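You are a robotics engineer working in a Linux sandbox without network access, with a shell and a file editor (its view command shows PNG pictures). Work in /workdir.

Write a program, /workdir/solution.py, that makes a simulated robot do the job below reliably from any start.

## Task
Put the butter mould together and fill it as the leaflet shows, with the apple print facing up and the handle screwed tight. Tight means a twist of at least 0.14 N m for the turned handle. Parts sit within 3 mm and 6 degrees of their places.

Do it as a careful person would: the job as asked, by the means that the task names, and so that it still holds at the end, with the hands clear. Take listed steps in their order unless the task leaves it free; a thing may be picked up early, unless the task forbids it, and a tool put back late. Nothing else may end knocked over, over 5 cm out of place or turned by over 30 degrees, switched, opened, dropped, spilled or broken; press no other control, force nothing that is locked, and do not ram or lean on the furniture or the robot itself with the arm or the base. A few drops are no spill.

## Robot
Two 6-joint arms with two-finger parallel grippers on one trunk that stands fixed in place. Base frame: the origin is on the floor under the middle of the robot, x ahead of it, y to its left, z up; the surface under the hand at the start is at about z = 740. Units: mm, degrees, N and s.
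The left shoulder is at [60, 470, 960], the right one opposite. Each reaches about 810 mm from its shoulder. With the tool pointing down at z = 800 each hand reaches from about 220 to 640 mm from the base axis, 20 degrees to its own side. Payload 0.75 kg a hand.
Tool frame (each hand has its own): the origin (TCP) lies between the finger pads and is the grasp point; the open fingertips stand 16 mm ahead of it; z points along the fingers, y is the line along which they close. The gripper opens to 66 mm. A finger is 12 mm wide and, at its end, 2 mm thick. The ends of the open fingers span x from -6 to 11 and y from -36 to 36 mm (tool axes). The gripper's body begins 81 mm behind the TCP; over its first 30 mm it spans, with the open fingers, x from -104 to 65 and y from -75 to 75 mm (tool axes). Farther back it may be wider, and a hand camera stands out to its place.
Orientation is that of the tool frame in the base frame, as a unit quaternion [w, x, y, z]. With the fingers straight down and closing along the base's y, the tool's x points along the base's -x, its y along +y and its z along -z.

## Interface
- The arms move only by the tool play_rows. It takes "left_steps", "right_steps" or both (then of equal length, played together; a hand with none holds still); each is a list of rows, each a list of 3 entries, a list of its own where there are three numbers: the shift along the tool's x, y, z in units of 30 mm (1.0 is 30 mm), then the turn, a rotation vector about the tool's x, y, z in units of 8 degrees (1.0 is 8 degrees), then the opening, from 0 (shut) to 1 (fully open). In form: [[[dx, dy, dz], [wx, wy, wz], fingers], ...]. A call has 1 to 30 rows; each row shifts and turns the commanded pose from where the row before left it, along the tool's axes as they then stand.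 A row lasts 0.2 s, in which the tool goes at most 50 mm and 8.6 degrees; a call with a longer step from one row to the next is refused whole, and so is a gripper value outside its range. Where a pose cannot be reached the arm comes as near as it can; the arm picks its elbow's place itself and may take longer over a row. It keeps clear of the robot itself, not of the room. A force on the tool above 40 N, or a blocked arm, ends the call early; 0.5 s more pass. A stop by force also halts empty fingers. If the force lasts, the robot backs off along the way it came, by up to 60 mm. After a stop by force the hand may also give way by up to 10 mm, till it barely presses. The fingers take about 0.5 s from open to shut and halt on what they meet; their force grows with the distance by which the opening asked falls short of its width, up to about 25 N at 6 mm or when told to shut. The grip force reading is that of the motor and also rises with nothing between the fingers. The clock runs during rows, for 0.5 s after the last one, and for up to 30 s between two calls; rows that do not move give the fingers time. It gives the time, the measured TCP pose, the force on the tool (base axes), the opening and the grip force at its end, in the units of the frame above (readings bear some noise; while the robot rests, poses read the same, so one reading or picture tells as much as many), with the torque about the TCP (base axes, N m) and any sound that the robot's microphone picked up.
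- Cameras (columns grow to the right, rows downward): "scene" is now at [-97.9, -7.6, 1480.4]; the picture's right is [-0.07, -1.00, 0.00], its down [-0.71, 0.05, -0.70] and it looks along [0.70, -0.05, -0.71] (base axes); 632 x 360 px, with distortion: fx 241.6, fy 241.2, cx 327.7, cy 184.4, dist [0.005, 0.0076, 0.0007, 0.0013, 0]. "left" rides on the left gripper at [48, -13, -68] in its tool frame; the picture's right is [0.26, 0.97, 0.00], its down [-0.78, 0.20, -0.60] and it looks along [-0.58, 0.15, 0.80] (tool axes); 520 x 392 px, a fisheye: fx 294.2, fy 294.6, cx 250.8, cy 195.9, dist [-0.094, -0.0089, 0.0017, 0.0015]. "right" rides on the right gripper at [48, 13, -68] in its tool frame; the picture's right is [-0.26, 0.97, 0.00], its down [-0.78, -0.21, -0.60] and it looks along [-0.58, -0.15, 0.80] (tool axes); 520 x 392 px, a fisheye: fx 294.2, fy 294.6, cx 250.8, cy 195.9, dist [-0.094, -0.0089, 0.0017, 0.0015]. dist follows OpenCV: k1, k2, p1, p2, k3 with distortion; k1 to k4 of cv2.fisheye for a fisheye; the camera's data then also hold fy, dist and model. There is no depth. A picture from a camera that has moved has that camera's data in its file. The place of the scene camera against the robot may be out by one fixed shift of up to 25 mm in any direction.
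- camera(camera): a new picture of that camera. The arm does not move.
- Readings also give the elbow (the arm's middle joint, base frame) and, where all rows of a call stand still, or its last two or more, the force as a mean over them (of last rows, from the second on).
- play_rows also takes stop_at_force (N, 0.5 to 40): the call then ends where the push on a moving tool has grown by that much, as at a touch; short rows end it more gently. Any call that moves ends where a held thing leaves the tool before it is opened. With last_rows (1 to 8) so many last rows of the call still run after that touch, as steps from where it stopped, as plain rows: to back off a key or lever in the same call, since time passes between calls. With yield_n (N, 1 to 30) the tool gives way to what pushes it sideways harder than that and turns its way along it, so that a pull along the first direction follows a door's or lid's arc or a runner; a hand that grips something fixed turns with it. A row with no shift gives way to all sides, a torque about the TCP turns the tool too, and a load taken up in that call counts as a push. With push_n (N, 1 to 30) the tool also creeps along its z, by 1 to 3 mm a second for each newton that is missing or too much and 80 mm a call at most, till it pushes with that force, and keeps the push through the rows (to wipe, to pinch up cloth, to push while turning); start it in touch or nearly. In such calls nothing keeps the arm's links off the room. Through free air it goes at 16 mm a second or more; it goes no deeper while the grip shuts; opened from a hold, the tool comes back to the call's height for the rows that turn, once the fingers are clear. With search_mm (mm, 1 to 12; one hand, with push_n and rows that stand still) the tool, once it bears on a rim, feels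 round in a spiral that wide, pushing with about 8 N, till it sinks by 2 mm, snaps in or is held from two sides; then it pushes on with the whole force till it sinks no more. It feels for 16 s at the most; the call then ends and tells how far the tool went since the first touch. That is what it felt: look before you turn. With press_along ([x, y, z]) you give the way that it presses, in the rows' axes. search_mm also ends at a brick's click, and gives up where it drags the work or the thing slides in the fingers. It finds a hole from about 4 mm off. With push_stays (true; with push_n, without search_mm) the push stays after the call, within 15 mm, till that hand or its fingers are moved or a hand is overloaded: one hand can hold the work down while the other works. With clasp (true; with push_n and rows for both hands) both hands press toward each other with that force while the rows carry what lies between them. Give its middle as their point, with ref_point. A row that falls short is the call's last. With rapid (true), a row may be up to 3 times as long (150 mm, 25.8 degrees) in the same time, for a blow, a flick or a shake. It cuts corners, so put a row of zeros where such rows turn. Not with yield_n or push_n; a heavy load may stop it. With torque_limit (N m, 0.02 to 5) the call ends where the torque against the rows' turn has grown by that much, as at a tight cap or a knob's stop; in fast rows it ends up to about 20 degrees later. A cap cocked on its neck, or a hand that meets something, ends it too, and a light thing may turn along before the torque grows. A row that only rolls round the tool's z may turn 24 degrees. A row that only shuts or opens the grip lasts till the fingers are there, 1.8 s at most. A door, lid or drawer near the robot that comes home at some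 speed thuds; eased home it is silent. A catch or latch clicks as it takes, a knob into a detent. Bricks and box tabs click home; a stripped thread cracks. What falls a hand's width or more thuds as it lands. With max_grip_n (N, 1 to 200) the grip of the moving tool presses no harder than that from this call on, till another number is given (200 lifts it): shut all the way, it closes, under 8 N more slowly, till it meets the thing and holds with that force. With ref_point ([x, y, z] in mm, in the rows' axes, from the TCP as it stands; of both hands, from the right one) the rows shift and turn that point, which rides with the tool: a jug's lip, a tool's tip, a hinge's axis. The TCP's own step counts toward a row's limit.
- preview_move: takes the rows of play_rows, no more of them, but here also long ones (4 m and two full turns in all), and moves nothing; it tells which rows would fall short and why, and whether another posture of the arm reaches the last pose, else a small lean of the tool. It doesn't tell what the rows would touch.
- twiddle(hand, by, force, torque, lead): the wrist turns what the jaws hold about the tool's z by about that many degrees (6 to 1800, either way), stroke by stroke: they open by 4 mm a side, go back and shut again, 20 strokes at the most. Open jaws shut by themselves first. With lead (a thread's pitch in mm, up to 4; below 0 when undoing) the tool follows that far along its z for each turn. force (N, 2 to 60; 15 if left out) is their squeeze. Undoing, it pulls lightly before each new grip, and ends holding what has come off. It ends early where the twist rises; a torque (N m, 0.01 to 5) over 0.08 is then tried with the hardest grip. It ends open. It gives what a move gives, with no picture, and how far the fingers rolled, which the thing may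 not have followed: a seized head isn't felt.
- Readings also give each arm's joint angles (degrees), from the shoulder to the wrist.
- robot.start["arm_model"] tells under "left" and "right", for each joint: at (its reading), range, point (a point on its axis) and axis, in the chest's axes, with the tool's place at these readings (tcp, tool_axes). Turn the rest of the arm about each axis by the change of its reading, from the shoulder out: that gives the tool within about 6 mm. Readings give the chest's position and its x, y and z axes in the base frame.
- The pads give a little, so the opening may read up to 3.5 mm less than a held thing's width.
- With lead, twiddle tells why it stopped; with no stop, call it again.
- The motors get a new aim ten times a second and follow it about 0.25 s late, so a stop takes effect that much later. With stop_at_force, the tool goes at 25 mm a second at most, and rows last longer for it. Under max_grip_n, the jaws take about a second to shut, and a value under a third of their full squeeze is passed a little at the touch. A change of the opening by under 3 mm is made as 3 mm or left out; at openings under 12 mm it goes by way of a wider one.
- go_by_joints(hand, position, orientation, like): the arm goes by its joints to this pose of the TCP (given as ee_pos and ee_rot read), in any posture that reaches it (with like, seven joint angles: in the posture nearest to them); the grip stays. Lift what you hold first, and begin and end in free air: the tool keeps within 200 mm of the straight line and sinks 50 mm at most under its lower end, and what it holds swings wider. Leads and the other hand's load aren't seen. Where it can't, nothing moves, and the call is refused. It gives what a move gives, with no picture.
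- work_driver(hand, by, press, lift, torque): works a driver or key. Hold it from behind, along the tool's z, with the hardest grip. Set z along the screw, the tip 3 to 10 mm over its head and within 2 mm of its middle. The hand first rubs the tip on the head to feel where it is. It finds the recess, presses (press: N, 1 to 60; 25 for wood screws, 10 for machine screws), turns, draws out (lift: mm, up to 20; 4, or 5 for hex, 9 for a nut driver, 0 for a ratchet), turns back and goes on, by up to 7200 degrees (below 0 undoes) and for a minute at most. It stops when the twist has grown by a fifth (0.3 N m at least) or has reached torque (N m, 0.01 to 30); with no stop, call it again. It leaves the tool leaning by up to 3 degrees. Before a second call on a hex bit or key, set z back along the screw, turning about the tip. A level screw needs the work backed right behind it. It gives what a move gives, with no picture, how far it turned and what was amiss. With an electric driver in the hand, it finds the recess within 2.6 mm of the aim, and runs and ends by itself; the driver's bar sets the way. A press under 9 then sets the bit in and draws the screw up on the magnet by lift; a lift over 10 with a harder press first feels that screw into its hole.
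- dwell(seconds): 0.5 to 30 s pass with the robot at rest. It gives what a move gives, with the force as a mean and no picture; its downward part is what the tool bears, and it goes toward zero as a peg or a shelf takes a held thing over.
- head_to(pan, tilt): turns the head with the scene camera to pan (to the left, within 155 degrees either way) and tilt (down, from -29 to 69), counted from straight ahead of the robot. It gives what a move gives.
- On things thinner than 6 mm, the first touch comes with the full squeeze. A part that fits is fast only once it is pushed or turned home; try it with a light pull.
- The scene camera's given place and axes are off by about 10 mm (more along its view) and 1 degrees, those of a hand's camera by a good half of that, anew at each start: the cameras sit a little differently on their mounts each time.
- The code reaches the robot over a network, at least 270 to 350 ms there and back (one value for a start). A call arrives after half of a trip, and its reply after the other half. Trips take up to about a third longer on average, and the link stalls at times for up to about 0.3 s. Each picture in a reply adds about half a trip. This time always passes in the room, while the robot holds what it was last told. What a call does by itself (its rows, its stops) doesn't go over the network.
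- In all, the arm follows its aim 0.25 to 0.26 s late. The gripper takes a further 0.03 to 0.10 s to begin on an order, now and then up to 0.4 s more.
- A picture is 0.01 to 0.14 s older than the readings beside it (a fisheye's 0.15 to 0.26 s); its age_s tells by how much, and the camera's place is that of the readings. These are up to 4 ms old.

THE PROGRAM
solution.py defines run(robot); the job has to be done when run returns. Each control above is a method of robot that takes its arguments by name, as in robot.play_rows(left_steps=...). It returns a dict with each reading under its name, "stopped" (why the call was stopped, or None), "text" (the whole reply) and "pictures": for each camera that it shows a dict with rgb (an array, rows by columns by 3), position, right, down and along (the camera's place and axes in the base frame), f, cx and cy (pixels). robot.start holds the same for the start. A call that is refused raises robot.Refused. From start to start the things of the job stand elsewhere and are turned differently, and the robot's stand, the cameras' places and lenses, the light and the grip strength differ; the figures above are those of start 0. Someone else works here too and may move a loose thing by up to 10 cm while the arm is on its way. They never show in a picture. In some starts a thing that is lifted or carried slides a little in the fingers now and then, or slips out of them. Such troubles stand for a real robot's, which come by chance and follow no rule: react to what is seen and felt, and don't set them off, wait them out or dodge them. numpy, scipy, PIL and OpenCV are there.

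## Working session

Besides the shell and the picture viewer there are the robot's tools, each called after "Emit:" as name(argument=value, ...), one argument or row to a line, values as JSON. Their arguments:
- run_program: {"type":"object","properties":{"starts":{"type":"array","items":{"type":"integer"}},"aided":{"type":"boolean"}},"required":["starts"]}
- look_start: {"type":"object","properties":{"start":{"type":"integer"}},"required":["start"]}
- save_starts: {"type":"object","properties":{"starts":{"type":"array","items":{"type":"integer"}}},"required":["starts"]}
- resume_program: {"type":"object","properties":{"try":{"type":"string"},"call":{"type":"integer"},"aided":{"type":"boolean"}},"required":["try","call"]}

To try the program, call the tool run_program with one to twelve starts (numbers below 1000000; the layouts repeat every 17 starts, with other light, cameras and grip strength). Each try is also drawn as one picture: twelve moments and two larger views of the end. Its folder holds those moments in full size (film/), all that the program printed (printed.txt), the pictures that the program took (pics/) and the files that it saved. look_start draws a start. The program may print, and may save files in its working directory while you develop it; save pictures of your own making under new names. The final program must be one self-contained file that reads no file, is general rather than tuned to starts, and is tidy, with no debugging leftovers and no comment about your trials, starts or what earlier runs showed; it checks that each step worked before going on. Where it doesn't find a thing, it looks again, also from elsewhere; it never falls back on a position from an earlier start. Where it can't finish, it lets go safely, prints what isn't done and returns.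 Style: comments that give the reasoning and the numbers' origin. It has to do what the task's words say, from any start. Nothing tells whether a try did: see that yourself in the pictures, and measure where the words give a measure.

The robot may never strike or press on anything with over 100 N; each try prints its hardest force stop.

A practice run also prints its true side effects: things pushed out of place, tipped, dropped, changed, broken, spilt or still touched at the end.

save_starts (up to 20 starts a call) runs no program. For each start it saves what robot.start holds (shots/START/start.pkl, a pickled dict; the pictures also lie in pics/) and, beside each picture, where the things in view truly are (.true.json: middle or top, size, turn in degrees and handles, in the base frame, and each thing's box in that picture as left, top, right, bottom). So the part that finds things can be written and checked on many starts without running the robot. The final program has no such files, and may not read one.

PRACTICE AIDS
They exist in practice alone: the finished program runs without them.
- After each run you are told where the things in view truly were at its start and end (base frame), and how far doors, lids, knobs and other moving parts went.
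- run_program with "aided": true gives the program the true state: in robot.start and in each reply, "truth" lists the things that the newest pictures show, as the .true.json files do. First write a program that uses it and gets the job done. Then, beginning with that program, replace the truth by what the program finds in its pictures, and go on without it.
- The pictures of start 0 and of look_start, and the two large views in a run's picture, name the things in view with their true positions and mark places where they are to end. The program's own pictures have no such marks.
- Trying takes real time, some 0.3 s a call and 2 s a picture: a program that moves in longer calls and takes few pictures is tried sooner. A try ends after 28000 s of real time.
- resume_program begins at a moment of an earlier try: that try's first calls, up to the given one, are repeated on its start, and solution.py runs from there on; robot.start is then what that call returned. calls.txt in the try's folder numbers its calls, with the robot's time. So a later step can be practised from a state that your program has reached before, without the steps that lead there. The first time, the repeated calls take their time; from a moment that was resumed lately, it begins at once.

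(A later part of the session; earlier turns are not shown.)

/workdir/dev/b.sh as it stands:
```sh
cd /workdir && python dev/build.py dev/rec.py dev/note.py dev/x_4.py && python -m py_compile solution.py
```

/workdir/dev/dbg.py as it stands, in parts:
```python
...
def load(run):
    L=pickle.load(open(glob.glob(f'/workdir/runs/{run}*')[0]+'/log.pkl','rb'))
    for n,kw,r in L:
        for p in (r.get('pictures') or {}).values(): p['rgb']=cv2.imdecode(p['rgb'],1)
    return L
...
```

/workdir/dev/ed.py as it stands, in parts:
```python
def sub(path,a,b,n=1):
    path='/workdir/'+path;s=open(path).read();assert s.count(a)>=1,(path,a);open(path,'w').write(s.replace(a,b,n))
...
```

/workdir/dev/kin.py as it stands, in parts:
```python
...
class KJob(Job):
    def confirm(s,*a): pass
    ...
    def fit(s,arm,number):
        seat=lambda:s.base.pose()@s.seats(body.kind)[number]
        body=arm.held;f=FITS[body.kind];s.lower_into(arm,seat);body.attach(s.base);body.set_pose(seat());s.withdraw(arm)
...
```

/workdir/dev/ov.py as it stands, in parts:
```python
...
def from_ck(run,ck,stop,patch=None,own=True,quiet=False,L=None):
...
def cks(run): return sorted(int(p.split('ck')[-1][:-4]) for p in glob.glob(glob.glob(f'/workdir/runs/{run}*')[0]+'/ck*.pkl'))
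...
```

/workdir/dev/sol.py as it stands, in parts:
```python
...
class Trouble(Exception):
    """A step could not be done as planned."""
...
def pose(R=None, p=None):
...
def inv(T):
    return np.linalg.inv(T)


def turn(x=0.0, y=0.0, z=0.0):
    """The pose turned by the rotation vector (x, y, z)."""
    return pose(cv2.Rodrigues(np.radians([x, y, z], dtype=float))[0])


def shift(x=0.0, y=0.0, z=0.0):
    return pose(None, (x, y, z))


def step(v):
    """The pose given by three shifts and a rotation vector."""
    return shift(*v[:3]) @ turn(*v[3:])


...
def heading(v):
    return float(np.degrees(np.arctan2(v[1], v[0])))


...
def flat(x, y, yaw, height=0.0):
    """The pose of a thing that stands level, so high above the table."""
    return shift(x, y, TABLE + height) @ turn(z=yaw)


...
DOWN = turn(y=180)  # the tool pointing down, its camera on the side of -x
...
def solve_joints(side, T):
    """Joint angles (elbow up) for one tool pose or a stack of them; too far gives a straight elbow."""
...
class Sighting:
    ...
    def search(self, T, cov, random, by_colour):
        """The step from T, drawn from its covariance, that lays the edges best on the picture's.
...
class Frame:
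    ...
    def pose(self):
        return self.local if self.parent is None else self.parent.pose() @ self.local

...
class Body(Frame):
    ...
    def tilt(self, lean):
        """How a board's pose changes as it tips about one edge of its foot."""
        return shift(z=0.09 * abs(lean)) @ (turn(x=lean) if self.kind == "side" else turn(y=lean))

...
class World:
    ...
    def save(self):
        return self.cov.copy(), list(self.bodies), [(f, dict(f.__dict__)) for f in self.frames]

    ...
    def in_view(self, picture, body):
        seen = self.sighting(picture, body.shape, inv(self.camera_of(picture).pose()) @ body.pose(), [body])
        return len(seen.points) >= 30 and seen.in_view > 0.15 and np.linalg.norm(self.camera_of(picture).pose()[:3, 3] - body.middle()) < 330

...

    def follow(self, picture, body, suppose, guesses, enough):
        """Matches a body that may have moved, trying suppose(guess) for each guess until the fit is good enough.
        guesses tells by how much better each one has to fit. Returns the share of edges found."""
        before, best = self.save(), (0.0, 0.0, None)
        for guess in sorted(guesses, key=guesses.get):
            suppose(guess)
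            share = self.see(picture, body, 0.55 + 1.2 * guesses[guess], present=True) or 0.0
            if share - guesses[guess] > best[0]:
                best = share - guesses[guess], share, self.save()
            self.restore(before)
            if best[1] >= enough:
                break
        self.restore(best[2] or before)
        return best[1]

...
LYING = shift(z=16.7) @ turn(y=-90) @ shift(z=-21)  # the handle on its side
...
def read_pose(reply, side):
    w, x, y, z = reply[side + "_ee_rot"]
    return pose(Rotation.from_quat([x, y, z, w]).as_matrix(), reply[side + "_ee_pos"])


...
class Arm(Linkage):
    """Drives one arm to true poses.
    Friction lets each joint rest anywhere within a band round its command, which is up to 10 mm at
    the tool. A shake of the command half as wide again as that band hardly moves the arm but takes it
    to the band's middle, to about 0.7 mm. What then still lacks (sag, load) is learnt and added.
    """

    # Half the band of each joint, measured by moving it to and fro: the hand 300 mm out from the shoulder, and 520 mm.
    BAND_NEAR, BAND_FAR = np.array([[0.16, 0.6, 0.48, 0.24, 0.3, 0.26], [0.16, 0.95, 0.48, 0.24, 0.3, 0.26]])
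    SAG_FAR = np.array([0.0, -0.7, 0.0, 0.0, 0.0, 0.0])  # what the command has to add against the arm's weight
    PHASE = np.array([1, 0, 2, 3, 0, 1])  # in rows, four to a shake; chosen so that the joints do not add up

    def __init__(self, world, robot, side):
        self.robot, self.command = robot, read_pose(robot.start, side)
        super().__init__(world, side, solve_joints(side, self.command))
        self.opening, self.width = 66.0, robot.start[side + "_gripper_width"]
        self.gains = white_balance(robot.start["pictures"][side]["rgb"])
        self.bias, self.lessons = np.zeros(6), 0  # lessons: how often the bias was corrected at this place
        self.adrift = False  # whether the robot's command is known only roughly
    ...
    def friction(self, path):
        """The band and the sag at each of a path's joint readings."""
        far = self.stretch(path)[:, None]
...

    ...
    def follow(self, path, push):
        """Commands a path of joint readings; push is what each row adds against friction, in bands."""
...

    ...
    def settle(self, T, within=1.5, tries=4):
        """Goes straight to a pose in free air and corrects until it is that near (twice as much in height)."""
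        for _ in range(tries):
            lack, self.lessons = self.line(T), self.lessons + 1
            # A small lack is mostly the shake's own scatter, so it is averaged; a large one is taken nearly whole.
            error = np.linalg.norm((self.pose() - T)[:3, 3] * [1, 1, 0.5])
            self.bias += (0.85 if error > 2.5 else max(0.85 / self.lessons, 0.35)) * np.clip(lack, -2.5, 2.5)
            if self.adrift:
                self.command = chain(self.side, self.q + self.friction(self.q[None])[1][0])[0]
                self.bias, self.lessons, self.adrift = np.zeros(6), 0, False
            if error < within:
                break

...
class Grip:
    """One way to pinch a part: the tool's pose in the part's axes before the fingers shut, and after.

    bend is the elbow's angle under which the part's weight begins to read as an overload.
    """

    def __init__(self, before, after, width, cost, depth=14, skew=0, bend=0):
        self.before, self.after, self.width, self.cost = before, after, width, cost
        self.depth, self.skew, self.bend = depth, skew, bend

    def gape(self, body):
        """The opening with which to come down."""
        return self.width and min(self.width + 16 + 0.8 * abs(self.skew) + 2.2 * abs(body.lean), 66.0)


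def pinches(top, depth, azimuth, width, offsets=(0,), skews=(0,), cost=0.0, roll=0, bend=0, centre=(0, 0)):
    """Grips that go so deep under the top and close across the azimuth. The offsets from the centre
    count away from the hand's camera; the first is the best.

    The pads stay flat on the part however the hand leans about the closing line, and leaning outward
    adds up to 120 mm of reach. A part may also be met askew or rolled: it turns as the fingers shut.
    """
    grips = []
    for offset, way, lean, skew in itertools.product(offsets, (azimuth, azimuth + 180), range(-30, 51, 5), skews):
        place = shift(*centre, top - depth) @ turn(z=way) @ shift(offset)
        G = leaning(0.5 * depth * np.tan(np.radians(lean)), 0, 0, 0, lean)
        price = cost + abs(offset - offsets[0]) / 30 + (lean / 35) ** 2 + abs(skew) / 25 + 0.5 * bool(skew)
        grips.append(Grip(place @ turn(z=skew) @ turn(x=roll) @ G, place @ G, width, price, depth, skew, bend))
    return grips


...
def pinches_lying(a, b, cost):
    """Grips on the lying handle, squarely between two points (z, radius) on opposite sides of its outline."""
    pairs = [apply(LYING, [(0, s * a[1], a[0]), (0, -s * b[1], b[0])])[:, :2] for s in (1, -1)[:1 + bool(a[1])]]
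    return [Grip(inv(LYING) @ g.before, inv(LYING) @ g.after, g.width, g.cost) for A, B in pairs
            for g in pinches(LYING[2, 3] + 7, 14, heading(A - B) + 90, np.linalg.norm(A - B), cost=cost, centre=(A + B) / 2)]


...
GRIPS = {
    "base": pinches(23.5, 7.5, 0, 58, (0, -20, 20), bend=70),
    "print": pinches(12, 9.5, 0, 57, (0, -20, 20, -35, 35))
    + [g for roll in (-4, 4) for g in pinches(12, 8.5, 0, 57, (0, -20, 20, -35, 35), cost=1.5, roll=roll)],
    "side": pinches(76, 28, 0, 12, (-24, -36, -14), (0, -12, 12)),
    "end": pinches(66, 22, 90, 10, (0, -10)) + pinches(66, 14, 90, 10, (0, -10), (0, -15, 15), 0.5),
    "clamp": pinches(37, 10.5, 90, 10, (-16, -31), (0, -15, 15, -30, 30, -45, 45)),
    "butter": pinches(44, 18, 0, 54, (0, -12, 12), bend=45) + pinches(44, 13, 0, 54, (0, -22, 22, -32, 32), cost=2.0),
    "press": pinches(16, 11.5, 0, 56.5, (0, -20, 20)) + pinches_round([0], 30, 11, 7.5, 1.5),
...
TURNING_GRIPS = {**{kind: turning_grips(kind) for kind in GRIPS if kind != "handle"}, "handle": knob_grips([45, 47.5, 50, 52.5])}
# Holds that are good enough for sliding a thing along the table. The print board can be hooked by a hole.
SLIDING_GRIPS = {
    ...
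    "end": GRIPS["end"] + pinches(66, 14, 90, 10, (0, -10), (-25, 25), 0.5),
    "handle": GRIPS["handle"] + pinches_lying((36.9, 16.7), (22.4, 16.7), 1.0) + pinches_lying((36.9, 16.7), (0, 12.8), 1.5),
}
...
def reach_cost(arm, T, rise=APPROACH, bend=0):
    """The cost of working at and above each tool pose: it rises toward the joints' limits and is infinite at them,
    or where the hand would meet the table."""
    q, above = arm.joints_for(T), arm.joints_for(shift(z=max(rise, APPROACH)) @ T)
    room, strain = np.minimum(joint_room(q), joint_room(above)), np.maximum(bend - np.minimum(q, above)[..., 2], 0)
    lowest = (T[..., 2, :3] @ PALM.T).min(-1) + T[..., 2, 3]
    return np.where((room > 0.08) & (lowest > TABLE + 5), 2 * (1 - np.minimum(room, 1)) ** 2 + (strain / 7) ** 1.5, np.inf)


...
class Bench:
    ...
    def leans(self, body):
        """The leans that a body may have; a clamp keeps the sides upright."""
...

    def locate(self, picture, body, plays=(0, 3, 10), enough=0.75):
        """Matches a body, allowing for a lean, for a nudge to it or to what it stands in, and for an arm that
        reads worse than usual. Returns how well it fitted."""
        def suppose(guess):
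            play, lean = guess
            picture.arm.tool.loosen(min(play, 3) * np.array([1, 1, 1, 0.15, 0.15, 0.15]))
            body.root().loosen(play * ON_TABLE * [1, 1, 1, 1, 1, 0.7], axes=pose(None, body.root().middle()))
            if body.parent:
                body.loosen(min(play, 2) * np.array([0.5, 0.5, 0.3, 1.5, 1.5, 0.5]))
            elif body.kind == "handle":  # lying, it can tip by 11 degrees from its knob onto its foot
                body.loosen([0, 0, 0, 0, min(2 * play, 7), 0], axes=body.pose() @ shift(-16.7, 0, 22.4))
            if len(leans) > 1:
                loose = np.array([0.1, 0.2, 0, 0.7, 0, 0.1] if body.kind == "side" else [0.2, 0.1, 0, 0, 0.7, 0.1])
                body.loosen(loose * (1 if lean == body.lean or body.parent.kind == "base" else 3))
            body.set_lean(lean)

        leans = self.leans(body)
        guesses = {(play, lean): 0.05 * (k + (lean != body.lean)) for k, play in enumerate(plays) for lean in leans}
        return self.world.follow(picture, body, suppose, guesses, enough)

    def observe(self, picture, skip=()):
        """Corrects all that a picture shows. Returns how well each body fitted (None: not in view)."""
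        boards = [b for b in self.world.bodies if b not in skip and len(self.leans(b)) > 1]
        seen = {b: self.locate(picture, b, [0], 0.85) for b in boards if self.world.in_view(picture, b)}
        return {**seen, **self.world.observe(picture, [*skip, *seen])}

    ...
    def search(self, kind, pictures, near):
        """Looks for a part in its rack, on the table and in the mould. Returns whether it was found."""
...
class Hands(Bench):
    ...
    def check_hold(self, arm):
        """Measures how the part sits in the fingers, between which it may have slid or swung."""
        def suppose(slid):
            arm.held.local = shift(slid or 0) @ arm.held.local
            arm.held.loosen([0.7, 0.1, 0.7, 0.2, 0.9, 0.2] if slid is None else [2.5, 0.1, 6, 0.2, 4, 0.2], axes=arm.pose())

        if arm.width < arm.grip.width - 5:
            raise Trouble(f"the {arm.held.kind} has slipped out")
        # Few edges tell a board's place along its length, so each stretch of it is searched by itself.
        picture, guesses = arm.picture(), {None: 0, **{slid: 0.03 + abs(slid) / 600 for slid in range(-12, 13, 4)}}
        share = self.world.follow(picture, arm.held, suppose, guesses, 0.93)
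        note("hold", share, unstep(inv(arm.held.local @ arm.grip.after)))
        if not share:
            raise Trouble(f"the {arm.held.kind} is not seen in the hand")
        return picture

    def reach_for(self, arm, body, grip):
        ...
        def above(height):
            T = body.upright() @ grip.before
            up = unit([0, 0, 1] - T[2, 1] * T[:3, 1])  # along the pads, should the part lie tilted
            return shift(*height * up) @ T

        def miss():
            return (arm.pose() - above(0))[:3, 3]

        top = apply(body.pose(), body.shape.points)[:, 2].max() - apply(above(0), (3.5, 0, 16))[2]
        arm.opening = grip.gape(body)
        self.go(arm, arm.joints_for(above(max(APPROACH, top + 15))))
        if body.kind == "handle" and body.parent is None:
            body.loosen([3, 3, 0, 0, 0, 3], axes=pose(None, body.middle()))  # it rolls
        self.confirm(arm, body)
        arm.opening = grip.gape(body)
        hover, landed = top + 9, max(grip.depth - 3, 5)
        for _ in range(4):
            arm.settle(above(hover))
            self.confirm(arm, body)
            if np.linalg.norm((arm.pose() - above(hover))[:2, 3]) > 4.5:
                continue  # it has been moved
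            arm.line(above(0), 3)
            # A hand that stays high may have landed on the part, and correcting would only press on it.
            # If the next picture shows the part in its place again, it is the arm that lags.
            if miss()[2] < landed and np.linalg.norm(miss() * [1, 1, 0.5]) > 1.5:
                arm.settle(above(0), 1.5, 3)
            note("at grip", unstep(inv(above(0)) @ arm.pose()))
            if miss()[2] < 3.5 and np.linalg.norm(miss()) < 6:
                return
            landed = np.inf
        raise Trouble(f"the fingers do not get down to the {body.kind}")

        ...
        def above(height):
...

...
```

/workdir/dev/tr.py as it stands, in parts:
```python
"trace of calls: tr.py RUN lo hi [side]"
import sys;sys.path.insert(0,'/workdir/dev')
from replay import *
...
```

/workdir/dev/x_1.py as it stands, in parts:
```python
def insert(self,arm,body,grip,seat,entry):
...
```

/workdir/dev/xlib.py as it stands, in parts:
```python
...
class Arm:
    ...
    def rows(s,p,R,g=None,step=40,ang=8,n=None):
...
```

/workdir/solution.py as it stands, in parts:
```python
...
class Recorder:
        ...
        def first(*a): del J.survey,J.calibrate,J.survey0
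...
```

View /workdir/tmp/a.png

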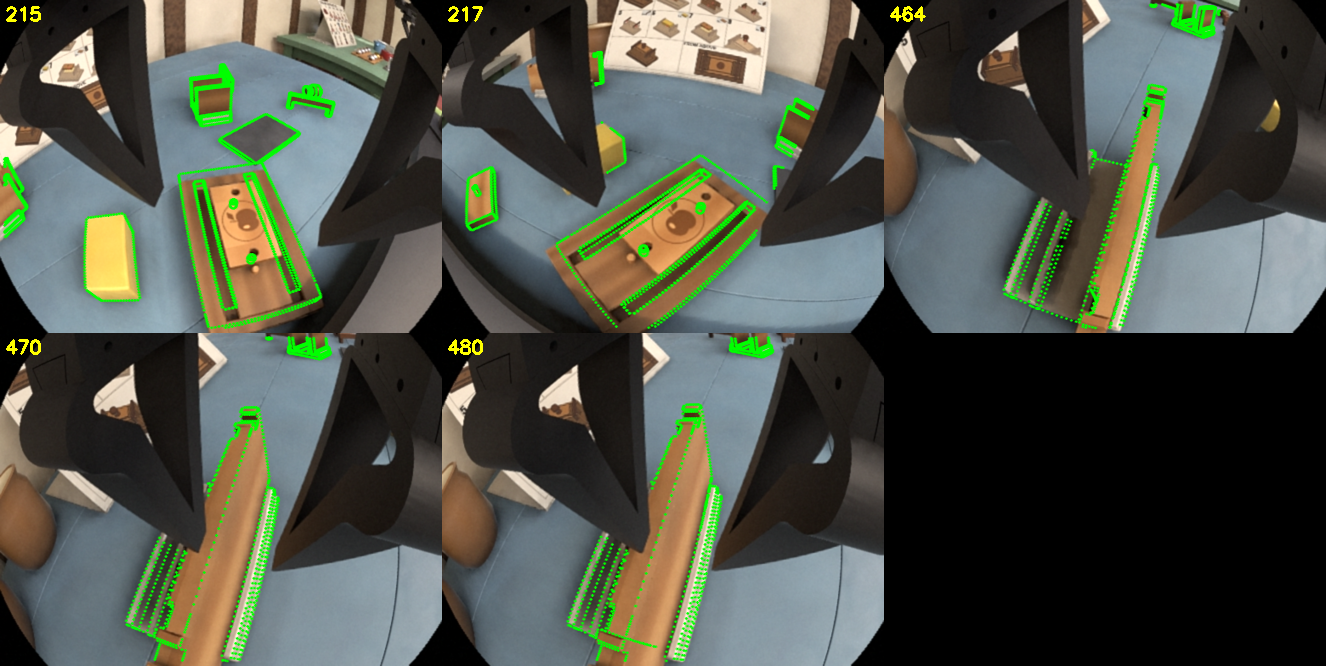

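```bash
cd /workdir/dev && python tr.py 038_start59 452 508 left; cat > bi.py <<'E'
"the learnt bias through a run: bi.py RUN lo hi"
import sys;sys.path.insert(0,'/workdir/dev')
from ov import *
run=sys.argv[1];lo,hi=map(int,sys.argv[2:4]);ck=max(c for c in cks(run) if c<=lo)
def patch(G):
    l0=G['Arm'].line
    def line(s,*a,**k):
        r=l0(s,*a,**k)
        if G['F'].i+ck-1>=lo: print(G['F'].i+ck-1,s.side,'bias',s.bias.round(1),'lack',r.round(1),s.adrift)
        return r
    G['Arm'].line=line
from_ck(run,ck,hi,patch,True,True)
E
python bi.py 038_start59 452 508
```

```text
452 play 14 pos [319  41 862] F [-1  0 -2] q [ 62  28  89 -10  51  37] w 11.5    []
454 play 18 pos [318  42 854] F [ 2 -4 -1] q [62 29 90 -9 50 36] w 11.2    []
455 play 19 pos [319  42 845] F [-2  5 -1] q [ 62  30  91 -10  48  37] w 11.2    []
456 play 18 pos [317  40 843] F [-3  3  5] q [ 62  30  91 -10  48  36] w 11.2    []
457 play 5 pos [315  43 842] F [ 7 -2 10] q [ 62  28  95 -12  43  40] w 11.2    []
458 play 6 pos [315  43 842] F [-2  4 -2] q [ 62  28  95 -12  43  40] w 11.2 row 2  by as much as wa ADRIFT []
460 play 3 pos [315  43 842] F [-2  2  0] q [ 62  28  95 -12  43  40] w 22.2    []
461 play 25 pos [318  42 882] F [ 4 -7 -1] q [ 62  25  91 -11  50  38] w 22.2    []
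463 play 19 pos [581 370 854] F [2 0 4] q [ 12  41  68  -2  70 -72] w 28.2    []
465 play 15 pos [578 370 848] F [-6  0 -3] q [ 12  41  69  -2  69 -72] w 28.2    []
466 play 14 pos [581 371 849] F [ 9 -1  0] q [ 12  41  69  -2  69 -72] w 28.2    []
468 play 20 pos [557 364 844] F [ 2 -1 -2] q [ 14  30  91  -8  45 -67] w 28.2    []
469 play 14 pos [558 366 848] F [-2  0 -2] q [ 14  30  91  -8  45 -66] w 28.2    []
471 play 26 pos [579 366 836] F [-4  2 13] q [ 14  32  89  -9  40 -66] w 29.8    []
472 play 20 pos [580 366 835] F [ 0  2 12] q [ 14  32  89  -9  40 -66] w 29.8    []
473 play 20 pos [580 365 834] F [-1  2 23] q [ 14  33  89  -9  40 -66] w 31.0    []
474 play 20 pos [579 366 833] F [ 5  2 34] q [ 14  33  89  -9  40 -66] w 32.5    []
475 play 20 pos [551 364 839] F [ 4 -1  1] q [ 14  30  91  -8  46 -65] w 29.8 row 10 its limit at 46   []
476 play 18 pos [527 366 800] F [ 6 -1  1] q [ 15  33  94  -9  47 -65] w 26.8    []
477 play 27 pos [547 366 823] F [-4  1 -3] q [ 14  32  92  -8  45 -66] w 26.8    []
478 play 20 pos [557 366 844] F [ 4 -1 -1] q [ 14  30  91  -8  45 -66] w 26.8    []
479 play 14 pos [558 366 845] F [-1  0 -4] q [ 14  30  91  -9  45 -66] w 26.8    []
481 play 25 pos [580 366 835] F [ 9 -1 13] q [ 13  32  89  -9  40 -66] w 28.5    []
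482 play 21 pos [579 366 836] F [ 4 -1 14] q [ 13  32  89  -9  40 -66] w 28.2    []
483 play 21 pos [579 367 834] F [ 5  0 24] q [ 13  32  90  -9  40 -66] w 29.8    []
484 play 20 pos [577 366 832] F [-1  0  0] q [ 14  32  90  -9  40 -66] w 32.2 row 11 its limit at 40   []
485 play 20 pos [543 367 780] F [-8  2  2] q [ 14  37  92  -8  42 -65] w 28.0    []
486 play 30 pos [553 366 836] F [ 3 -1 -4] q [ 14  30  92  -8  45 -67] w 28.0    []
487 play 1 pos [553 366 836] F [ 3 -1 -4] q [ 14  30  92  -8  45 -67] w 28.0    []
488 play 16 pos [555 367 844] F [ 5 -2 -1] q [ 14  30  92  -9  45 -65] w 28.0    []
489 play 14 pos [557 366 847] F [ 5 -2  0] q [ 14  29  91  -8  45 -66] w 28.0    []
491 play 3 pos [557 366 847] F [ 2  0 -1] q [ 14  29  91  -8  45 -66] w 39.0    []
492 play 25 pos [556 367 891] F [ 0 -1 -3] q [ 14  26  89  -8  52 -67] w 39.0    []
493 play 13 pos [458 378 953] F [11 -3 -1] q [ 14   5 106  -3  57   6] w 66.0    []
495 play 13 pos [516 303 918] F [-11   5  -1] q [ 25  25  84 -13  67  81] w 66.0    []
497 play 24 pos [528 456 911] F [ 8  0 -4] q [ -1  22  88   8  64 -73] w 66.0    []
499 play 7 pos [527 359 859] F [ 1 -1  4] q [ 17  24  98 -13  44 -49] w 57.0    []
501 play 16 pos [529 360 854] F [-6  2 -1] q [ 17  25  98 -13  44 -49] w 57.0    []
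502 play 14 pos [530 358 851] F [ 6 -2  1] q [ 17  25  98 -13  43 -50] w 57.0    []
503 play 14 pos [528 360 849] F [0 1 0] q [ 17  25  98 -13  44 -49] w 57.0    []
505 play 27 pos [538 360 812] F [ 4 -1 -1] q [ 16  31  97 -13  39 -49] w 57.0    []
506 play 14 pos [537 361 810] F [ 3 -2 -1] q [ 16  31  97 -13  39 -49] w 57.0    []
507 play 3 pos [537 361 810] F [ 5 -2 -2] q [ 16  31  97 -13  39 -49] w 53.0    []
508 play 3 pos [536 361 810] F [ 6 -2 -2] q [ 16  31  97 -13  39 -49] w 49.0    []
452 left bias [ 0.3  0.8 -0.7 -0.1  0.2  0.6] lack [-0.  -0.2  0.3  0.  -0.2  0.1] False
454 left bias [ 0.3  0.8 -0.6 -0.1  0.2  0.6] lack [-0.  -0.  -0.   0.1  0.1 -0.1] False
455 left bias [ 0.3  0.8 -0.6 -0.1  0.2  0.6] lack [ 0.   0.3  0.1 -0.1 -0.1  0. ] False
456 left bias [ 0.3  0.8 -0.6 -0.1  0.2  0.6] lack [ 0.3  0.8  0.2 -0.  -0.5 -0.1] False
461 left bias [ 0.3  0.8 -0.6 -0.1  0.2  0.6] lack [-0.3 -0.8  0.6  0.3 -0.  -0.8] True
465 left bias [0. 0. 0. 0. 0. 0.] lack [-0.1  0.  -0.1  0.8 -0.2 -0.1] False
466 left bias [-0.1  0.  -0.1  0.7 -0.2 -0.1] lack [-0.  -0.  -0.   0.1  0.2 -0.1] False
468 left bias [-0.1  0.  -0.1  0.8 -0.1 -0.2] lack [-0.  -0.3  0.   0.7 -0.  -0.7] False
469 left bias [-0.2 -0.2 -0.1  1.4 -0.2 -0.7] lack [ 0.1  0.2 -0.3 -0.2  0.2  0.2] False
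471 left bias [-0.1 -0.2 -0.2  1.3 -0.1 -0.7] lack [-0.3  2.   1.  -0.6  0.6 -0. ] False
472 left bias [-0.1 -0.2 -0.2  1.3 -0.1 -0.7] lack [-0.4  2.   0.8 -0.1  1.1 -0.6] False
473 left bias [-0.5  1.5  0.5  1.2  0.8 -1.2] lack [-0.3  1.7  1.4 -0.4  0.3  0.1] False
474 left bias [-0.7  2.9  1.7  0.8  1.1 -1.1] lack [-0.3  1.7  0.9 -0.5  1.  -0.1] False
476 left bias [-1.   4.4  2.4  0.4  1.9 -1.2] lack [ 0.9 -3.9 -2.6 -0.3 -1.6  1.2] False
477 left bias [-0.2  2.3  0.3  0.1  0.5 -0.2] lack [ 0.2 -2.2 -0.8  0.1 -0.4 -0.2] False
478 left bias [-0.   0.4 -0.4  0.2  0.2 -0.4] lack [ 0.  -0.4 -0.  -0.1  0.1  0.4] False
479 left bias [-0.   0.2 -0.4  0.2  0.2 -0.2] lack [ 0.  -0.4  0.1 -0.2 -0.2  0.3] False
481 left bias [-0.   0.1 -0.3  0.1  0.1 -0.1] lack [-0.4  1.8  1.5 -0.2  0.6 -0.7] False
482 left bias [-0.   0.1 -0.3  0.1  0.1 -0.1] lack [-0.3  1.9  1.3 -0.4  0.5 -0.2] False
483 left bias [-0.3  1.7  0.7 -0.2  0.6 -0.3] lack [-0.4  1.9  1.1 -0.3  0.7 -0.3] False
485 left bias [-0.6  3.3  1.6 -0.4  1.2 -0.5] lack [ 0.5 -2.5 -1.6  0.3 -1.1  0.8] False
487 left bias [-0.2  1.2  0.2 -0.2  0.2  0.2] lack [-0.  -1.1 -0.1  0.7 -0.2 -0.7] False
488 left bias [-0.2  0.3  0.1  0.4  0.1 -0.4] lack [ 0.1 -0.2 -0.2 -0.7 -0.1  0.8] False
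489 left bias [-0.1  0.2  0.1  0.2  0.  -0.1] lack [ 0.   0.   0.  -0.  -0.1 -0.1] False
492 left bias [-0.1  0.2  0.1  0.1  0.  -0.2] lack [ 0.  -0.1 -0.2 -0.   0.1  0.1] False
501 left bias [-0.1  0.1 -0.1  0.1  0.1 -0.1] lack [-0.1  0.5 -0.  -0.1 -0.1  0. ] False
502 left bias [-0.2  0.6 -0.1  0.1 -0.  -0.1] lack [ 0.  -0.   0.2  0.2  0.2 -0.2] False
503 left bias [-0.2  0.5 -0.   0.2  0.1 -0.2] lack [ 0.1 -0.1 -0.1 -0.2  0.1  0.4] False
505 left bias [-0.1  0.5 -0.1  0.1  0.1 -0. ] lack [ 0.1 -0.1  0.2  0.2  0.1 -0.2] False
506 left bias [-0.1  0.5 -0.1  0.1  0.1 -0. ] lack [ 0.1 -0.2  0.1 -0.   0.  -0.1] False
```

```bash
cd /workdir/dev && cat > ln.py <<'E'
import sys;sys.path.insert(0,'/workdir/dev')
from ov import *
run=sys.argv[1];lo,hi=map(int,sys.argv[2:4]);ck=max(c for c in cks(run) if c<=lo)
def patch(G):
    s0=G['World'].see
    def see(w,p,b,*a,**k):
        l=b.local.copy();r=s0(w,p,b,*a,**k)
        if p.index>=lo and b.kind in('side','end') and b.parent and 'rack' in getattr(b.parent,'kind','') and r is not None: print(p.index,b.kind,'lean',b.lean,'%.2f'%r,G['unstep'](l).round(1),G['unstep'](b.local).round(1),G['unstep'](b.parent.pose()).round(1))
        return r
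    G['World'].see=see
from_ck(run,ck,hi,patch,True,True)
E
python ln.py 038_start59 431 472 | cut -c1-170; python ov.py 038_start59 464,467,470,500 1.25
```

```text
435 side lean 0 0.91 [ -0.3 -28.4   8.    0.1  -0.   -0.1] [ -0.3 -28.1   8.   -0.1  -0.   -0. ] [626.5 349.1 740.   -0.   -0.   93.6]
435 side lean 0 0.84 [ -0.4  28.2   8.1   0.   -0.3 179.9] [ -0.4  28.2   8.1   0.   -0.  179.9] [626.5 349.1 740.   -0.   -0.   93.6]
435 side lean 13 0.00 [ -0.4  28.2   9.2   0.   20.1 178.8] [ -0.4  28.2   9.2   0.   20.1 178.8] [626.5 349.1 740.   -0.   -0.   93.6]
439 side lean 0 0.97 [ -0.3 -28.2   8.   -0.   -0.   -0. ] [ -0.3 -28.1   8.   -0.1  -0.    0. ] [626.5 349.1 740.   -0.   -0.   93.6]
439 side lean 0 0.88 [ -0.4  28.2   8.1   0.   -0.1 179.9] [ -0.4  28.2   8.    0.   -0.1 180. ] [626.5 349.1 740.   -0.   -0.   93.6]
447 side lean 0 0.75 [ -0.4  28.2   8.    0.   -0.1 180. ] [ -0.4  28.2   8.1   0.   -0.1 180. ] [626.3 350.  740.   -0.   -0.   93.5]
447 end lean 13 1.00 [ -1.3 -27.4   9.3   0.8  -0.8  89.8] [ -1.3 -27.4   9.3   0.8  -0.8  89.8] [ 580.3 -163.8  740.    -0.     0.  -115.8]
447 end lean 0 0.82 [ -0.7  26.3   8.    0.1   0.2 -90.4] [ -0.7  26.3   8.    0.1   0.1 -90.4] [ 580.3 -163.8  740.    -0.     0.  -115.8]
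450 side lean 0 0.00 [ -0.4  28.1   8.1   0.   -0.2 180. ] [ -0.4  28.1   8.1   0.   -0.2 180. ] [625.9 350.  740.   -0.   -0.   93.7]
450 end lean 13 0.72 [ -1.3 -27.4   9.3   0.7  -0.8  89.8] [ -1.3 -27.4   9.3   0.7  -0.8  89.8] [ 580.3 -163.8  740.    -0.     0.  -115.8]
450 end lean 0 0.92 [ -0.7  26.3   8.    0.1   0.1 -90.4] [ -0.7  26.3   8.    0.1   0.1 -90.4] [ 580.3 -163.8  740.    -0.     0.  -115.8]
453 side lean 0 0.00 [ -0.4  28.1   8.1   0.   -0.2 180. ] [ -0.4  28.1   8.1   0.   -0.2 180. ] [626.8 350.5 740.   -0.    0.   93.6]
453 end lean 13 0.78 [ -1.3 -27.4   9.3   0.7  -0.8  89.8] [ -1.3 -27.4   9.3   0.7  -0.8  89.8] [ 580.4 -163.8  740.    -0.     0.  -115.8]
453 end lean 0 0.92 [ -0.7  26.3   8.    0.1   0.1 -90.4] [ -0.7  26.3   8.    0.1   0.1 -90.4] [ 580.4 -163.8  740.    -0.     0.  -115.8]
459 side lean 0 0.00 [  -0.5   28.1    8.1   -0.     0.2 -180. ] [  -0.5   28.1    8.1   -0.     0.2 -180. ] [626.7 350.7 740.   -0.   -0.   93.6]
459 end lean 0 0.98 [ -0.7  26.3   8.    0.1   0.1 -90.4] [ -0.7  26.3   8.    0.1   0.1 -90.4] [ 580.4 -163.8  740.    -0.     0.  -115.8]
462 side lean 0 0.00 [  -0.5   28.1    8.1   -0.     0.2 -180. ] [  -0.5   28.1    8.1   -0.     0.2 -180. ] [627.  350.8 740.   -0.    0.   93.6]
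462 end lean 13 0.79 [ -1.3 -27.4   9.3   0.7  -0.8  89.8] [ -1.3 -27.4   9.3   0.7  -0.7  89.8] [ 580.4 -163.8  740.    -0.     0.  -115.8]
462 end lean 0 0.84 [ -0.7  26.3   8.    0.1   0.1 -90.4] [ -0.7  26.3   8.1   0.1   0.1 -90.4] [ 580.4 -163.8  740.    -0.     0.  -115.8]
464 side lean 0 0.78 [  -0.5   28.1    8.1   -0.     0.2 -180. ] [  -0.5   28.6    8.1   -0.     0.9 -179.9] [625.9 350.5 740.    0.    0.   93.9]
467 side lean 0 0.74 [  -0.4   29.     8.1   -0.     0.8 -179.9] [  -0.4   29.     8.1   -0.     0.5 -179.9] [626.1 350.4 740.   -0.    0.   93.9]
467 side lean 13 0.00 [  -0.4   29.     9.2    0.   -19.5 -178.8] [  -0.4   29.     9.2    0.   -19.5 -178.8] [626.1 350.5 740.   -0.    0.   93.9]
467 side lean -13 0.00 [  -0.4   29.     9.2   -0.    21.2 -178.6] [  -0.4   29.     9.2   -0.    21.2 -178.6] [626.1 350.5 740.   -0.    0.   93.9]
467 side lean 0 0.77 [  -0.4   29.     8.1   -0.     0.8 -179.9] [  -0.2   29.1    8.2    4.5    2.1 -179.7] [625.4 352.1 740.    0.    0.   93.8]
467 side lean 13 0.77 [  -0.4   29.     9.2    0.   -19.5 -178.8] [  -0.4   28.4    9.4    6.6   -8.8 -179.5] [629.7 350.4 740.    0.    0.   93.7]
467 side lean -13 0.86 [  -0.4   29.     9.2   -0.    21.2 -178.6] [ -0.5  28.9   9.2  -0.4  -0.7 179.8] [626.3 350.  740.   -0.   -0.   93.7]
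470 side lean -13 0.88 [  -0.6   28.3    9.     0.2    0.7 -179.5] [  -0.6   28.2    8.9    0.1    0.1 -179.5] [626.  349.  740.   -0.   -0.   93.2]
```

View /workdir/tmp/a.png

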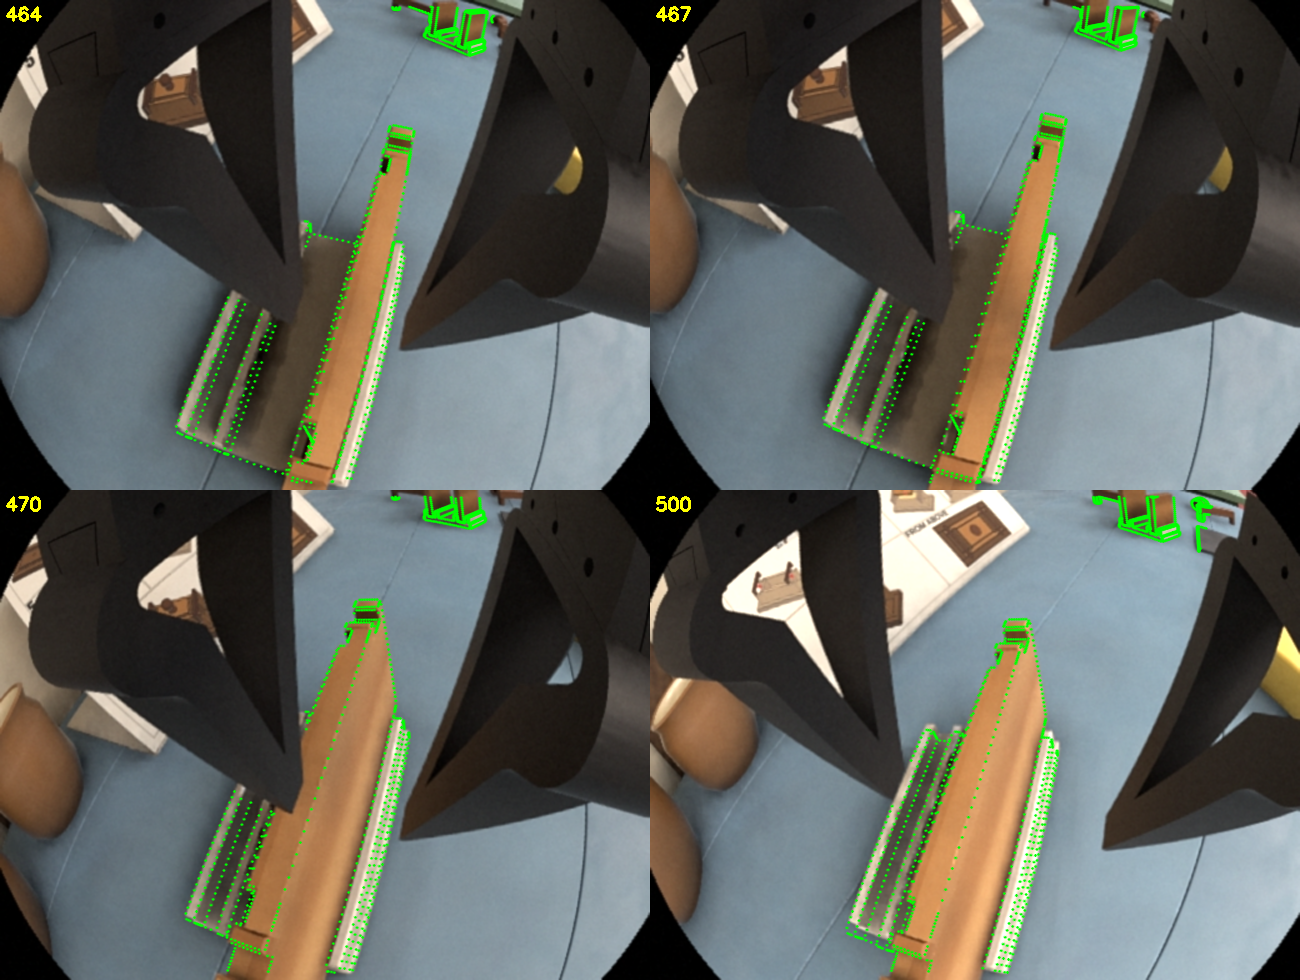

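```bash
cd /workdir/dev && cat > st2.py <<'E'
"command minus reading at the end of each shaken line, rebuilt from the logs"
import sys;sys.path.insert(0,'/workdir/dev')
import pickle,glob,re,numpy as np,collections
from sol import *
B=collections.defaultdict(list)
for d in sorted(glob.glob('/workdir/runs/03[6-8]*')):
    if d[-2:] in('52','59','47'): continue
    L=pickle.load(open(d+'/log.pkl','rb'));C={s:read_pose(L[0][2],s) for s in('left','right')};ok={s:1 for s in C}
    for i,(n,kw,r) in enumerate(L):
        if n!='play_rows': continue
        s='left' if 'left_steps' in kw else 'right';rows=kw[s+'_steps']
        for a,w,o in rows: C[s]=C[s]@step(np.r_[np.array(a)*30,np.array(w)*8])
        if r['stopped'] or 'push_n' in kw: C[s]=read_pose(r,s);ok[s]='now the measured' in str(r['stopped'])
        if ok[s] and len(rows)>=14 and np.linalg.norm(rows[-1][0])*30<1.5:
            q=solve_joints(s,read_pose(r,s));b=solve_joints(s,C[s])-q-Arm.friction(Arm,q[None])[1][0];w=r[s+'_gripper_width']
            B['base' if 57<w<58.5 and rows[-1][2]==0 else 'held' if rows[-1][2]==0 else 'empty'].append(b)
for k,v in B.items():
    v=np.array(v);print(k,len(v))
    for p in(0.3,2,50,98,99.7): print('  ',p,np.percentile(v,p,axis=0).round(1))
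E
python st2.py; cd ..; grep -h "at grip" runs/03[6-8]*/notes.txt | python -c "
import sys,re,numpy as np
v=np.array([re.search(r'grip \[(.*)\]',l)[1].split() for l in sys.stdin],float);print(len(v));print(np.percentile(abs(v),[50,90,97,99],axis=0).round(1))"
```

```text
empty 1823
   0.3 [-0.7 -2.2 -1.7 -1.6 -2.1 -2. ]
   2 [-0.5 -1.4 -1.2 -1.3 -1.5 -1.5]
   50 [-0.  -0.2  0.3  0.1 -0.3 -0.1]
   98 [0.5 0.9 2.1 1.8 0.8 0.7]
   99.7 [1.  1.7 3.  2.3 1.2 1.1]
base 114
   0.3 [-0.4 -2.1 -1.6 -1.9 -1.2 -1.3]
   2 [-0.4 -2.  -1.6 -1.7 -1.  -0.6]
   50 [-0.  -0.1 -0.1 -0.1 -0.3  0.1]
   98 [0.3 1.  0.8 0.9 0.4 1.1]
   99.7 [1.5 1.4 1.8 1.1 0.5 1.3]
held 2178
   0.3 [-0.6 -2.  -1.9 -1.7 -1.7 -1.7]
   2 [-0.5 -1.4 -1.4 -1.2 -1.3 -1. ]
   50 [-0.   0.   0.2  0.1 -0.2 -0.1]
   98 [0.4 1.  1.7 1.2 0.8 0.7]
   99.7 [0.6 1.3 2.3 1.8 1.2 1.2]
399
[[0.6 0.5 1.  0.1 0.1 0.1]
 [2.1 1.1 2.9 0.3 0.3 0.3]
 [5.7 1.9 6.7 0.5 0.5 0.4]
 [7.5 8.6 9.7 0.6 1.2 0.7]]
```

```bash
cd /workdir && cp -r src tmp/src_bak4 && cat dev/ed.py && cat > tmp/e1.py <<'E'
import sys;sys.path.insert(0,'/workdir/dev')
from ed import *
sub('f_arm','''        for _ in range(tries):
            lack, self.lessons = self.line(T), self.lessons + 1
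            # A small lack is mostly the shake's own scatter, so it is averaged; a large one is taken nearly whole.
            error = np.linalg.norm((self.pose() - T)[:3, 3] * [1, 1, 0.5])
            self.bias += (0.85 if error > 2.5 else max(0.85 / self.lessons, 0.35)) * np.clip(lack, -2.5, 2.5)
''','''        place, bias = np.inf, None
        for _ in range(tries):
            lack, self.lessons = self.line(T), self.lessons + 1
            error = np.linalg.norm((self.pose() - T)[:3, 3] * [1, 1, 0.5])
            if error > 5 and np.linalg.norm(self.pose()[:3, 3] - place) < 2:
                self.bias = bias  # the hand did not follow the correction: it touches something, and more would only press
                break
            # A small lack is mostly the shake's own scatter, so it is averaged; a large one is taken nearly whole.
            place, bias, share = self.pose()[:3, 3], self.bias, 0.85 if error > 2.5 else max(0.85 / self.lessons, 0.35)
            self.bias = np.clip(bias + share * np.clip(lack, -2.5, 2.5), -self.MOST_BIAS, self.MOST_BIAS)
''')
sub('f_arm','''    PHASE = np''','''    MOST_BIAS = np.array([1.2, 2.5, 2.8, 2.3, 2.3, 2.0])  # the most that load and friction call for in free air
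    PHASE = np''')
sub('g_plan','''np.maximum(bend - np.minimum(q, above)[..., 2], 0)''','''np.maximum(max(bend, 40) - np.minimum(q, above)[..., 2], 0)''')
sub('g_plan','''    or where the hand would meet the table."""''','''    or where the hand would meet the table. With the elbow under 40 degrees, less than 15 mm of reach is to spare."""''')
sub('d_world','''    def follow(self, picture, body, suppose, guesses, enough):
        """Matches a body that may have moved, trying suppose(guess) for each guess until the fit is good enough.
        guesses tells by how much better each one has to fit. Returns the share of edges found."""''','''    def follow(self, picture, body, suppose, guesses, enough, doubt=lambda: 0.0):
        """Matches a body that may have moved, trying suppose(guess) for each guess until the fit is good enough.
        guesses tells by how much better each one has to fit, and doubt() how much the outcome adds to that.
        Returns the share of edges found."""''')
sub('d_world','''            if share - guesses[guess] > best[0]:
                best = share - guesses[guess], share, self.save()''','''            if share - guesses[guess] - doubt() > best[0]:
                best = share - guesses[guess] - doubt(), share, self.save()''')
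sub('h_job','''        if arm.width < arm.grip.width - 5:
            raise''','''        def doubt():
            # A part slides out of the fingers; only a push takes it deeper, and by a few millimetres.
            return max(-(arm.held.local @ inv(was))[2, 3] - 3, 0) / 50

        was = arm.held.local
        if arm.width < arm.grip.width - 5:
            raise''')
sub('h_job','''suppose, guesses, 0.93)''','''suppose, guesses, 0.93, doubt)''')
sub('h_job','''        return self.world.follow(picture, body, suppose, guesses, enough)
''','''        share = self.world.follow(picture, body, suppose, guesses, enough)
        body.lean = max(leans, key=lambda lean: (body.pose() @ inv(body.tilt(lean)))[2, 2])  # the fit may have undone the guess
        return share
''')
sub('h_job','''        boards = [b for b in self.world.bodies if b not in skip and len(self.leans(b)) > 1]
        seen = {b: self.locate(picture, b, [0], 0.85) for b in boards if self.world.in_view(picture, b)}
''','''        near = [b for b in self.world.bodies if b not in skip and (b.kind == "base" or len(self.leans(b)) > 1)]
        # Slid along its length, the base still shows its long edges in their places, but fits under 0.68.
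        seen = {b: self.locate(picture, b, enough=0.68) if b.kind == "base" else self.locate(picture, b, [0], 0.85)
                for b in near if self.world.in_view(picture, b)}
''')
sub('h_job','''        arm.opening = grip.gape(body)
        hover, landed = top + 9, max(grip.depth - 3, 5)
        for _ in range(4):
            arm.settle(above(hover))
            self.confirm(arm, body)
            if np.linalg.norm((arm.pose() - above(hover))[:2, 3]) > 4.5:
                continue  # it has been moved
''','''        hover, landed = top + 9, np.clip(grip.depth - 3, 5, 12)
        for _ in range(4):
            if reach_cost(arm, above(0)) > 5:
                raise Trouble(f"the {body.kind} has moved out of reach")
            arm.opening = grip.gape(body)
            arm.settle(above(hover))
            self.confirm(arm, body)
            if np.linalg.norm((arm.pose() - above(hover))[:2, 3]) > 4.5 or arm.opening < grip.gape(body):
                continue  # it has moved or tipped
''')
sub('h_job','''            landed = np.inf
''','''            landed = 12
''')
# grips
sub('g_plan','''    bend is the elbow's angle under which the part's weight begins to read as an overload.
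    """

    def __init__(self, before, after, width, cost, depth=14, skew=0, bend=0):
        self.before, self.after, self.width, self.cost = before, after, width, cost
        self.depth, self.skew, self.bend = depth, skew, bend
''','''    bend is the elbow's angle under which the part's weight begins to read as an overload; slack is the
    room between the open fingers and the part.
    """

    def __init__(self, before, after, width, cost, depth=14, skew=0, bend=0, slack=16):
        self.before, self.after, self.width, self.cost = before, after, width, cost
        self.depth, self.skew, self.bend, self.slack = depth, skew, bend, slack
''')
sub('g_plan','''self.width + 16 + 0.8''','''self.width + self.slack + 0.8''')
sub('g_plan','''cost=0.0, roll=0, bend=0, centre=(0, 0)):
    """Grips that go so deep under the top and close across the azimuth. The offsets from the centre
    count away from the hand's camera; the first is the best.
''','''cost=0.0, roll=0, bend=0, centre=(0, 0), stance=np.eye(4)):
    """Grips that go so deep under the top and close across the azimuth, for a part in the given stance.
    The offsets from the centre count away from the hand's camera; the first is the best.
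''')
sub('g_plan','''        place = shift(*centre, top - depth)''','''        place = inv(stance) @ shift(*centre, top - depth)''')
sub('g_plan','''    return [Grip(inv(LYING) @ g.before, inv(LYING) @ g.after, g.width, g.cost) for A, B in pairs
            for g in pinches(LYING[2, 3] + 7, 14, heading(A - B) + 90, np.linalg.norm(A - B), cost=cost, centre=(A + B) / 2)]
''','''    return [g for A, B in pairs for g in pinches(LYING[2, 3] + 7, 14, heading(A - B) + 90, np.linalg.norm(A - B),
                                                 cost=cost, centre=(A + B) / 2, stance=LYING)]


def pinches_flat(azimuth, width, *centres):
    """Grips on a clamp that lies on either face."""
    return [g for way in (0, 180) for centre in centres for g in
            pinches(10, 7.5, azimuth, width, skews=(0, -20, 20), cost=0.5, centre=centre, stance=shift(z=5) @ turn(y=90) @ turn(z=way))]


def horn_grips():
    """Grips on the horn beside a side's notch: the only hold on a side that lies flat. At 45 degrees they also stand it up."""
    poses = [shift(x, 0, 74) @ turn(z=face) @ shift(-1) @ turn(y=angle) @ turn(z=way) @ DOWN @ shift(-3.5, 0, -16)
             for x in (-84.1, 84.1) for face in (90, 270) for angle in (42, 45, 48) for way in (0, 180)]
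    return [Grip(G, G, 8.2, 2.0, 8, slack=5.5) for G in poses]
''')
sub('g_plan','''    "clamp": pinches(37, 10.5, 90, 10, (-16, -31), (0, -15, 15, -30, 30, -45, 45)),
''','''    # Met askew in so shallow a grip, a clamp can tip over; it is better slid nearer first.
    "clamp": pinches(37, 10.5, 90, 10, (-16, -31)) + pinches(37, 10.5, 90, 10, (-16, -31), (-15, 15, -30, 30, -45, 45), 3.5),
''')
sub('g_plan','''# Holds that are good''','''TURNING_GRIPS["side"] += horn_grips()
TURNING_GRIPS["clamp"] += pinches_flat(90, 18.2, (27.3, 0))
# Holds that are good''')
sub('g_plan','''    "handle": GRIPS["handle"] + pinches_lying((36.9''','''    "clamp": pinches(37, 22, 90, 10, (0, -16, 16, -31, 31), (0, -15, 15, -30, 30, -45, 45))
    + pinches_flat(90, 18.2, (27.3, -25), (27.3, 0), (27.3, 25)) + pinches_flat(0, 9.6, (7, -47.4), (7, 47.4)),
    "handle": GRIPS["handle"] + pinches_lying((36.9''')
E
python tmp/e1.py && sh dev/b.sh && cd dev && timeout 500 python kin.py > ../tmp/kin2.txt 2>&1; grep -vE "site|nearer handle" ../tmp/kin2.txt | cut -c1-110
```

```text
def sub(path,a,b,n=1):
    path='/workdir/'+path;s=open(path).read();assert s.count(a)>=1,(path,a);open(path,'w').write(s.replace(a,b,n))
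def between(path,a,b,new):
    "replace from the start of a up to the start of b"
    path='/workdir/'+path;s=open(path).read();i=s.index(a);j=s.index(b,i) if b else len(s);open(path,'w').write(s[:i]+new+s[j:])Traceback (most recent call last):
  File "/workdir/tmp/e1.py", line 3, in <module>
    sub('f_arm','''        for _ in range(tries):
    ~~~^^^^^^^^^^^^^^^^^^^^^^^^^^^^^^^^^^^^^^^^^^
                lack, self.lessons = self.line(T), self.lessons + 1
                ^^^^^^^^^^^^^^^^^^^^^^^^^^^^^^^^^^^^^^^^^^^^^^^^^^^
    ...<12 lines>...
                self.bias = np.clip(bias + share * np.clip(lack, -2.5, 2.5), -self.MOST_BIAS, self.MOST_BIAS)
                ^^^^^^^^^^^^^^^^^^^^^^^^^^^^^^^^^^^^^^^^^^^^^^^^^^^^^^^^^^^^^^^^^^^^^^^^^^^^^^^^^^^^^^^^^^^^^
    ''')
    ^^^^
  File "/workdir/dev/ed.py", line 2, in sub
    path='/workdir/'+path;s=open(path).read();assert s.count(a)>=1,(path,a);open(path,'w').write(s.replace(a,b,n))
                            ~~~~^^^^^^
FileNotFoundError: [Errno 2] No such file or directory: '/workdir/f_arm'
grep: ../tmp/kin2.txt: No such file or directory
```

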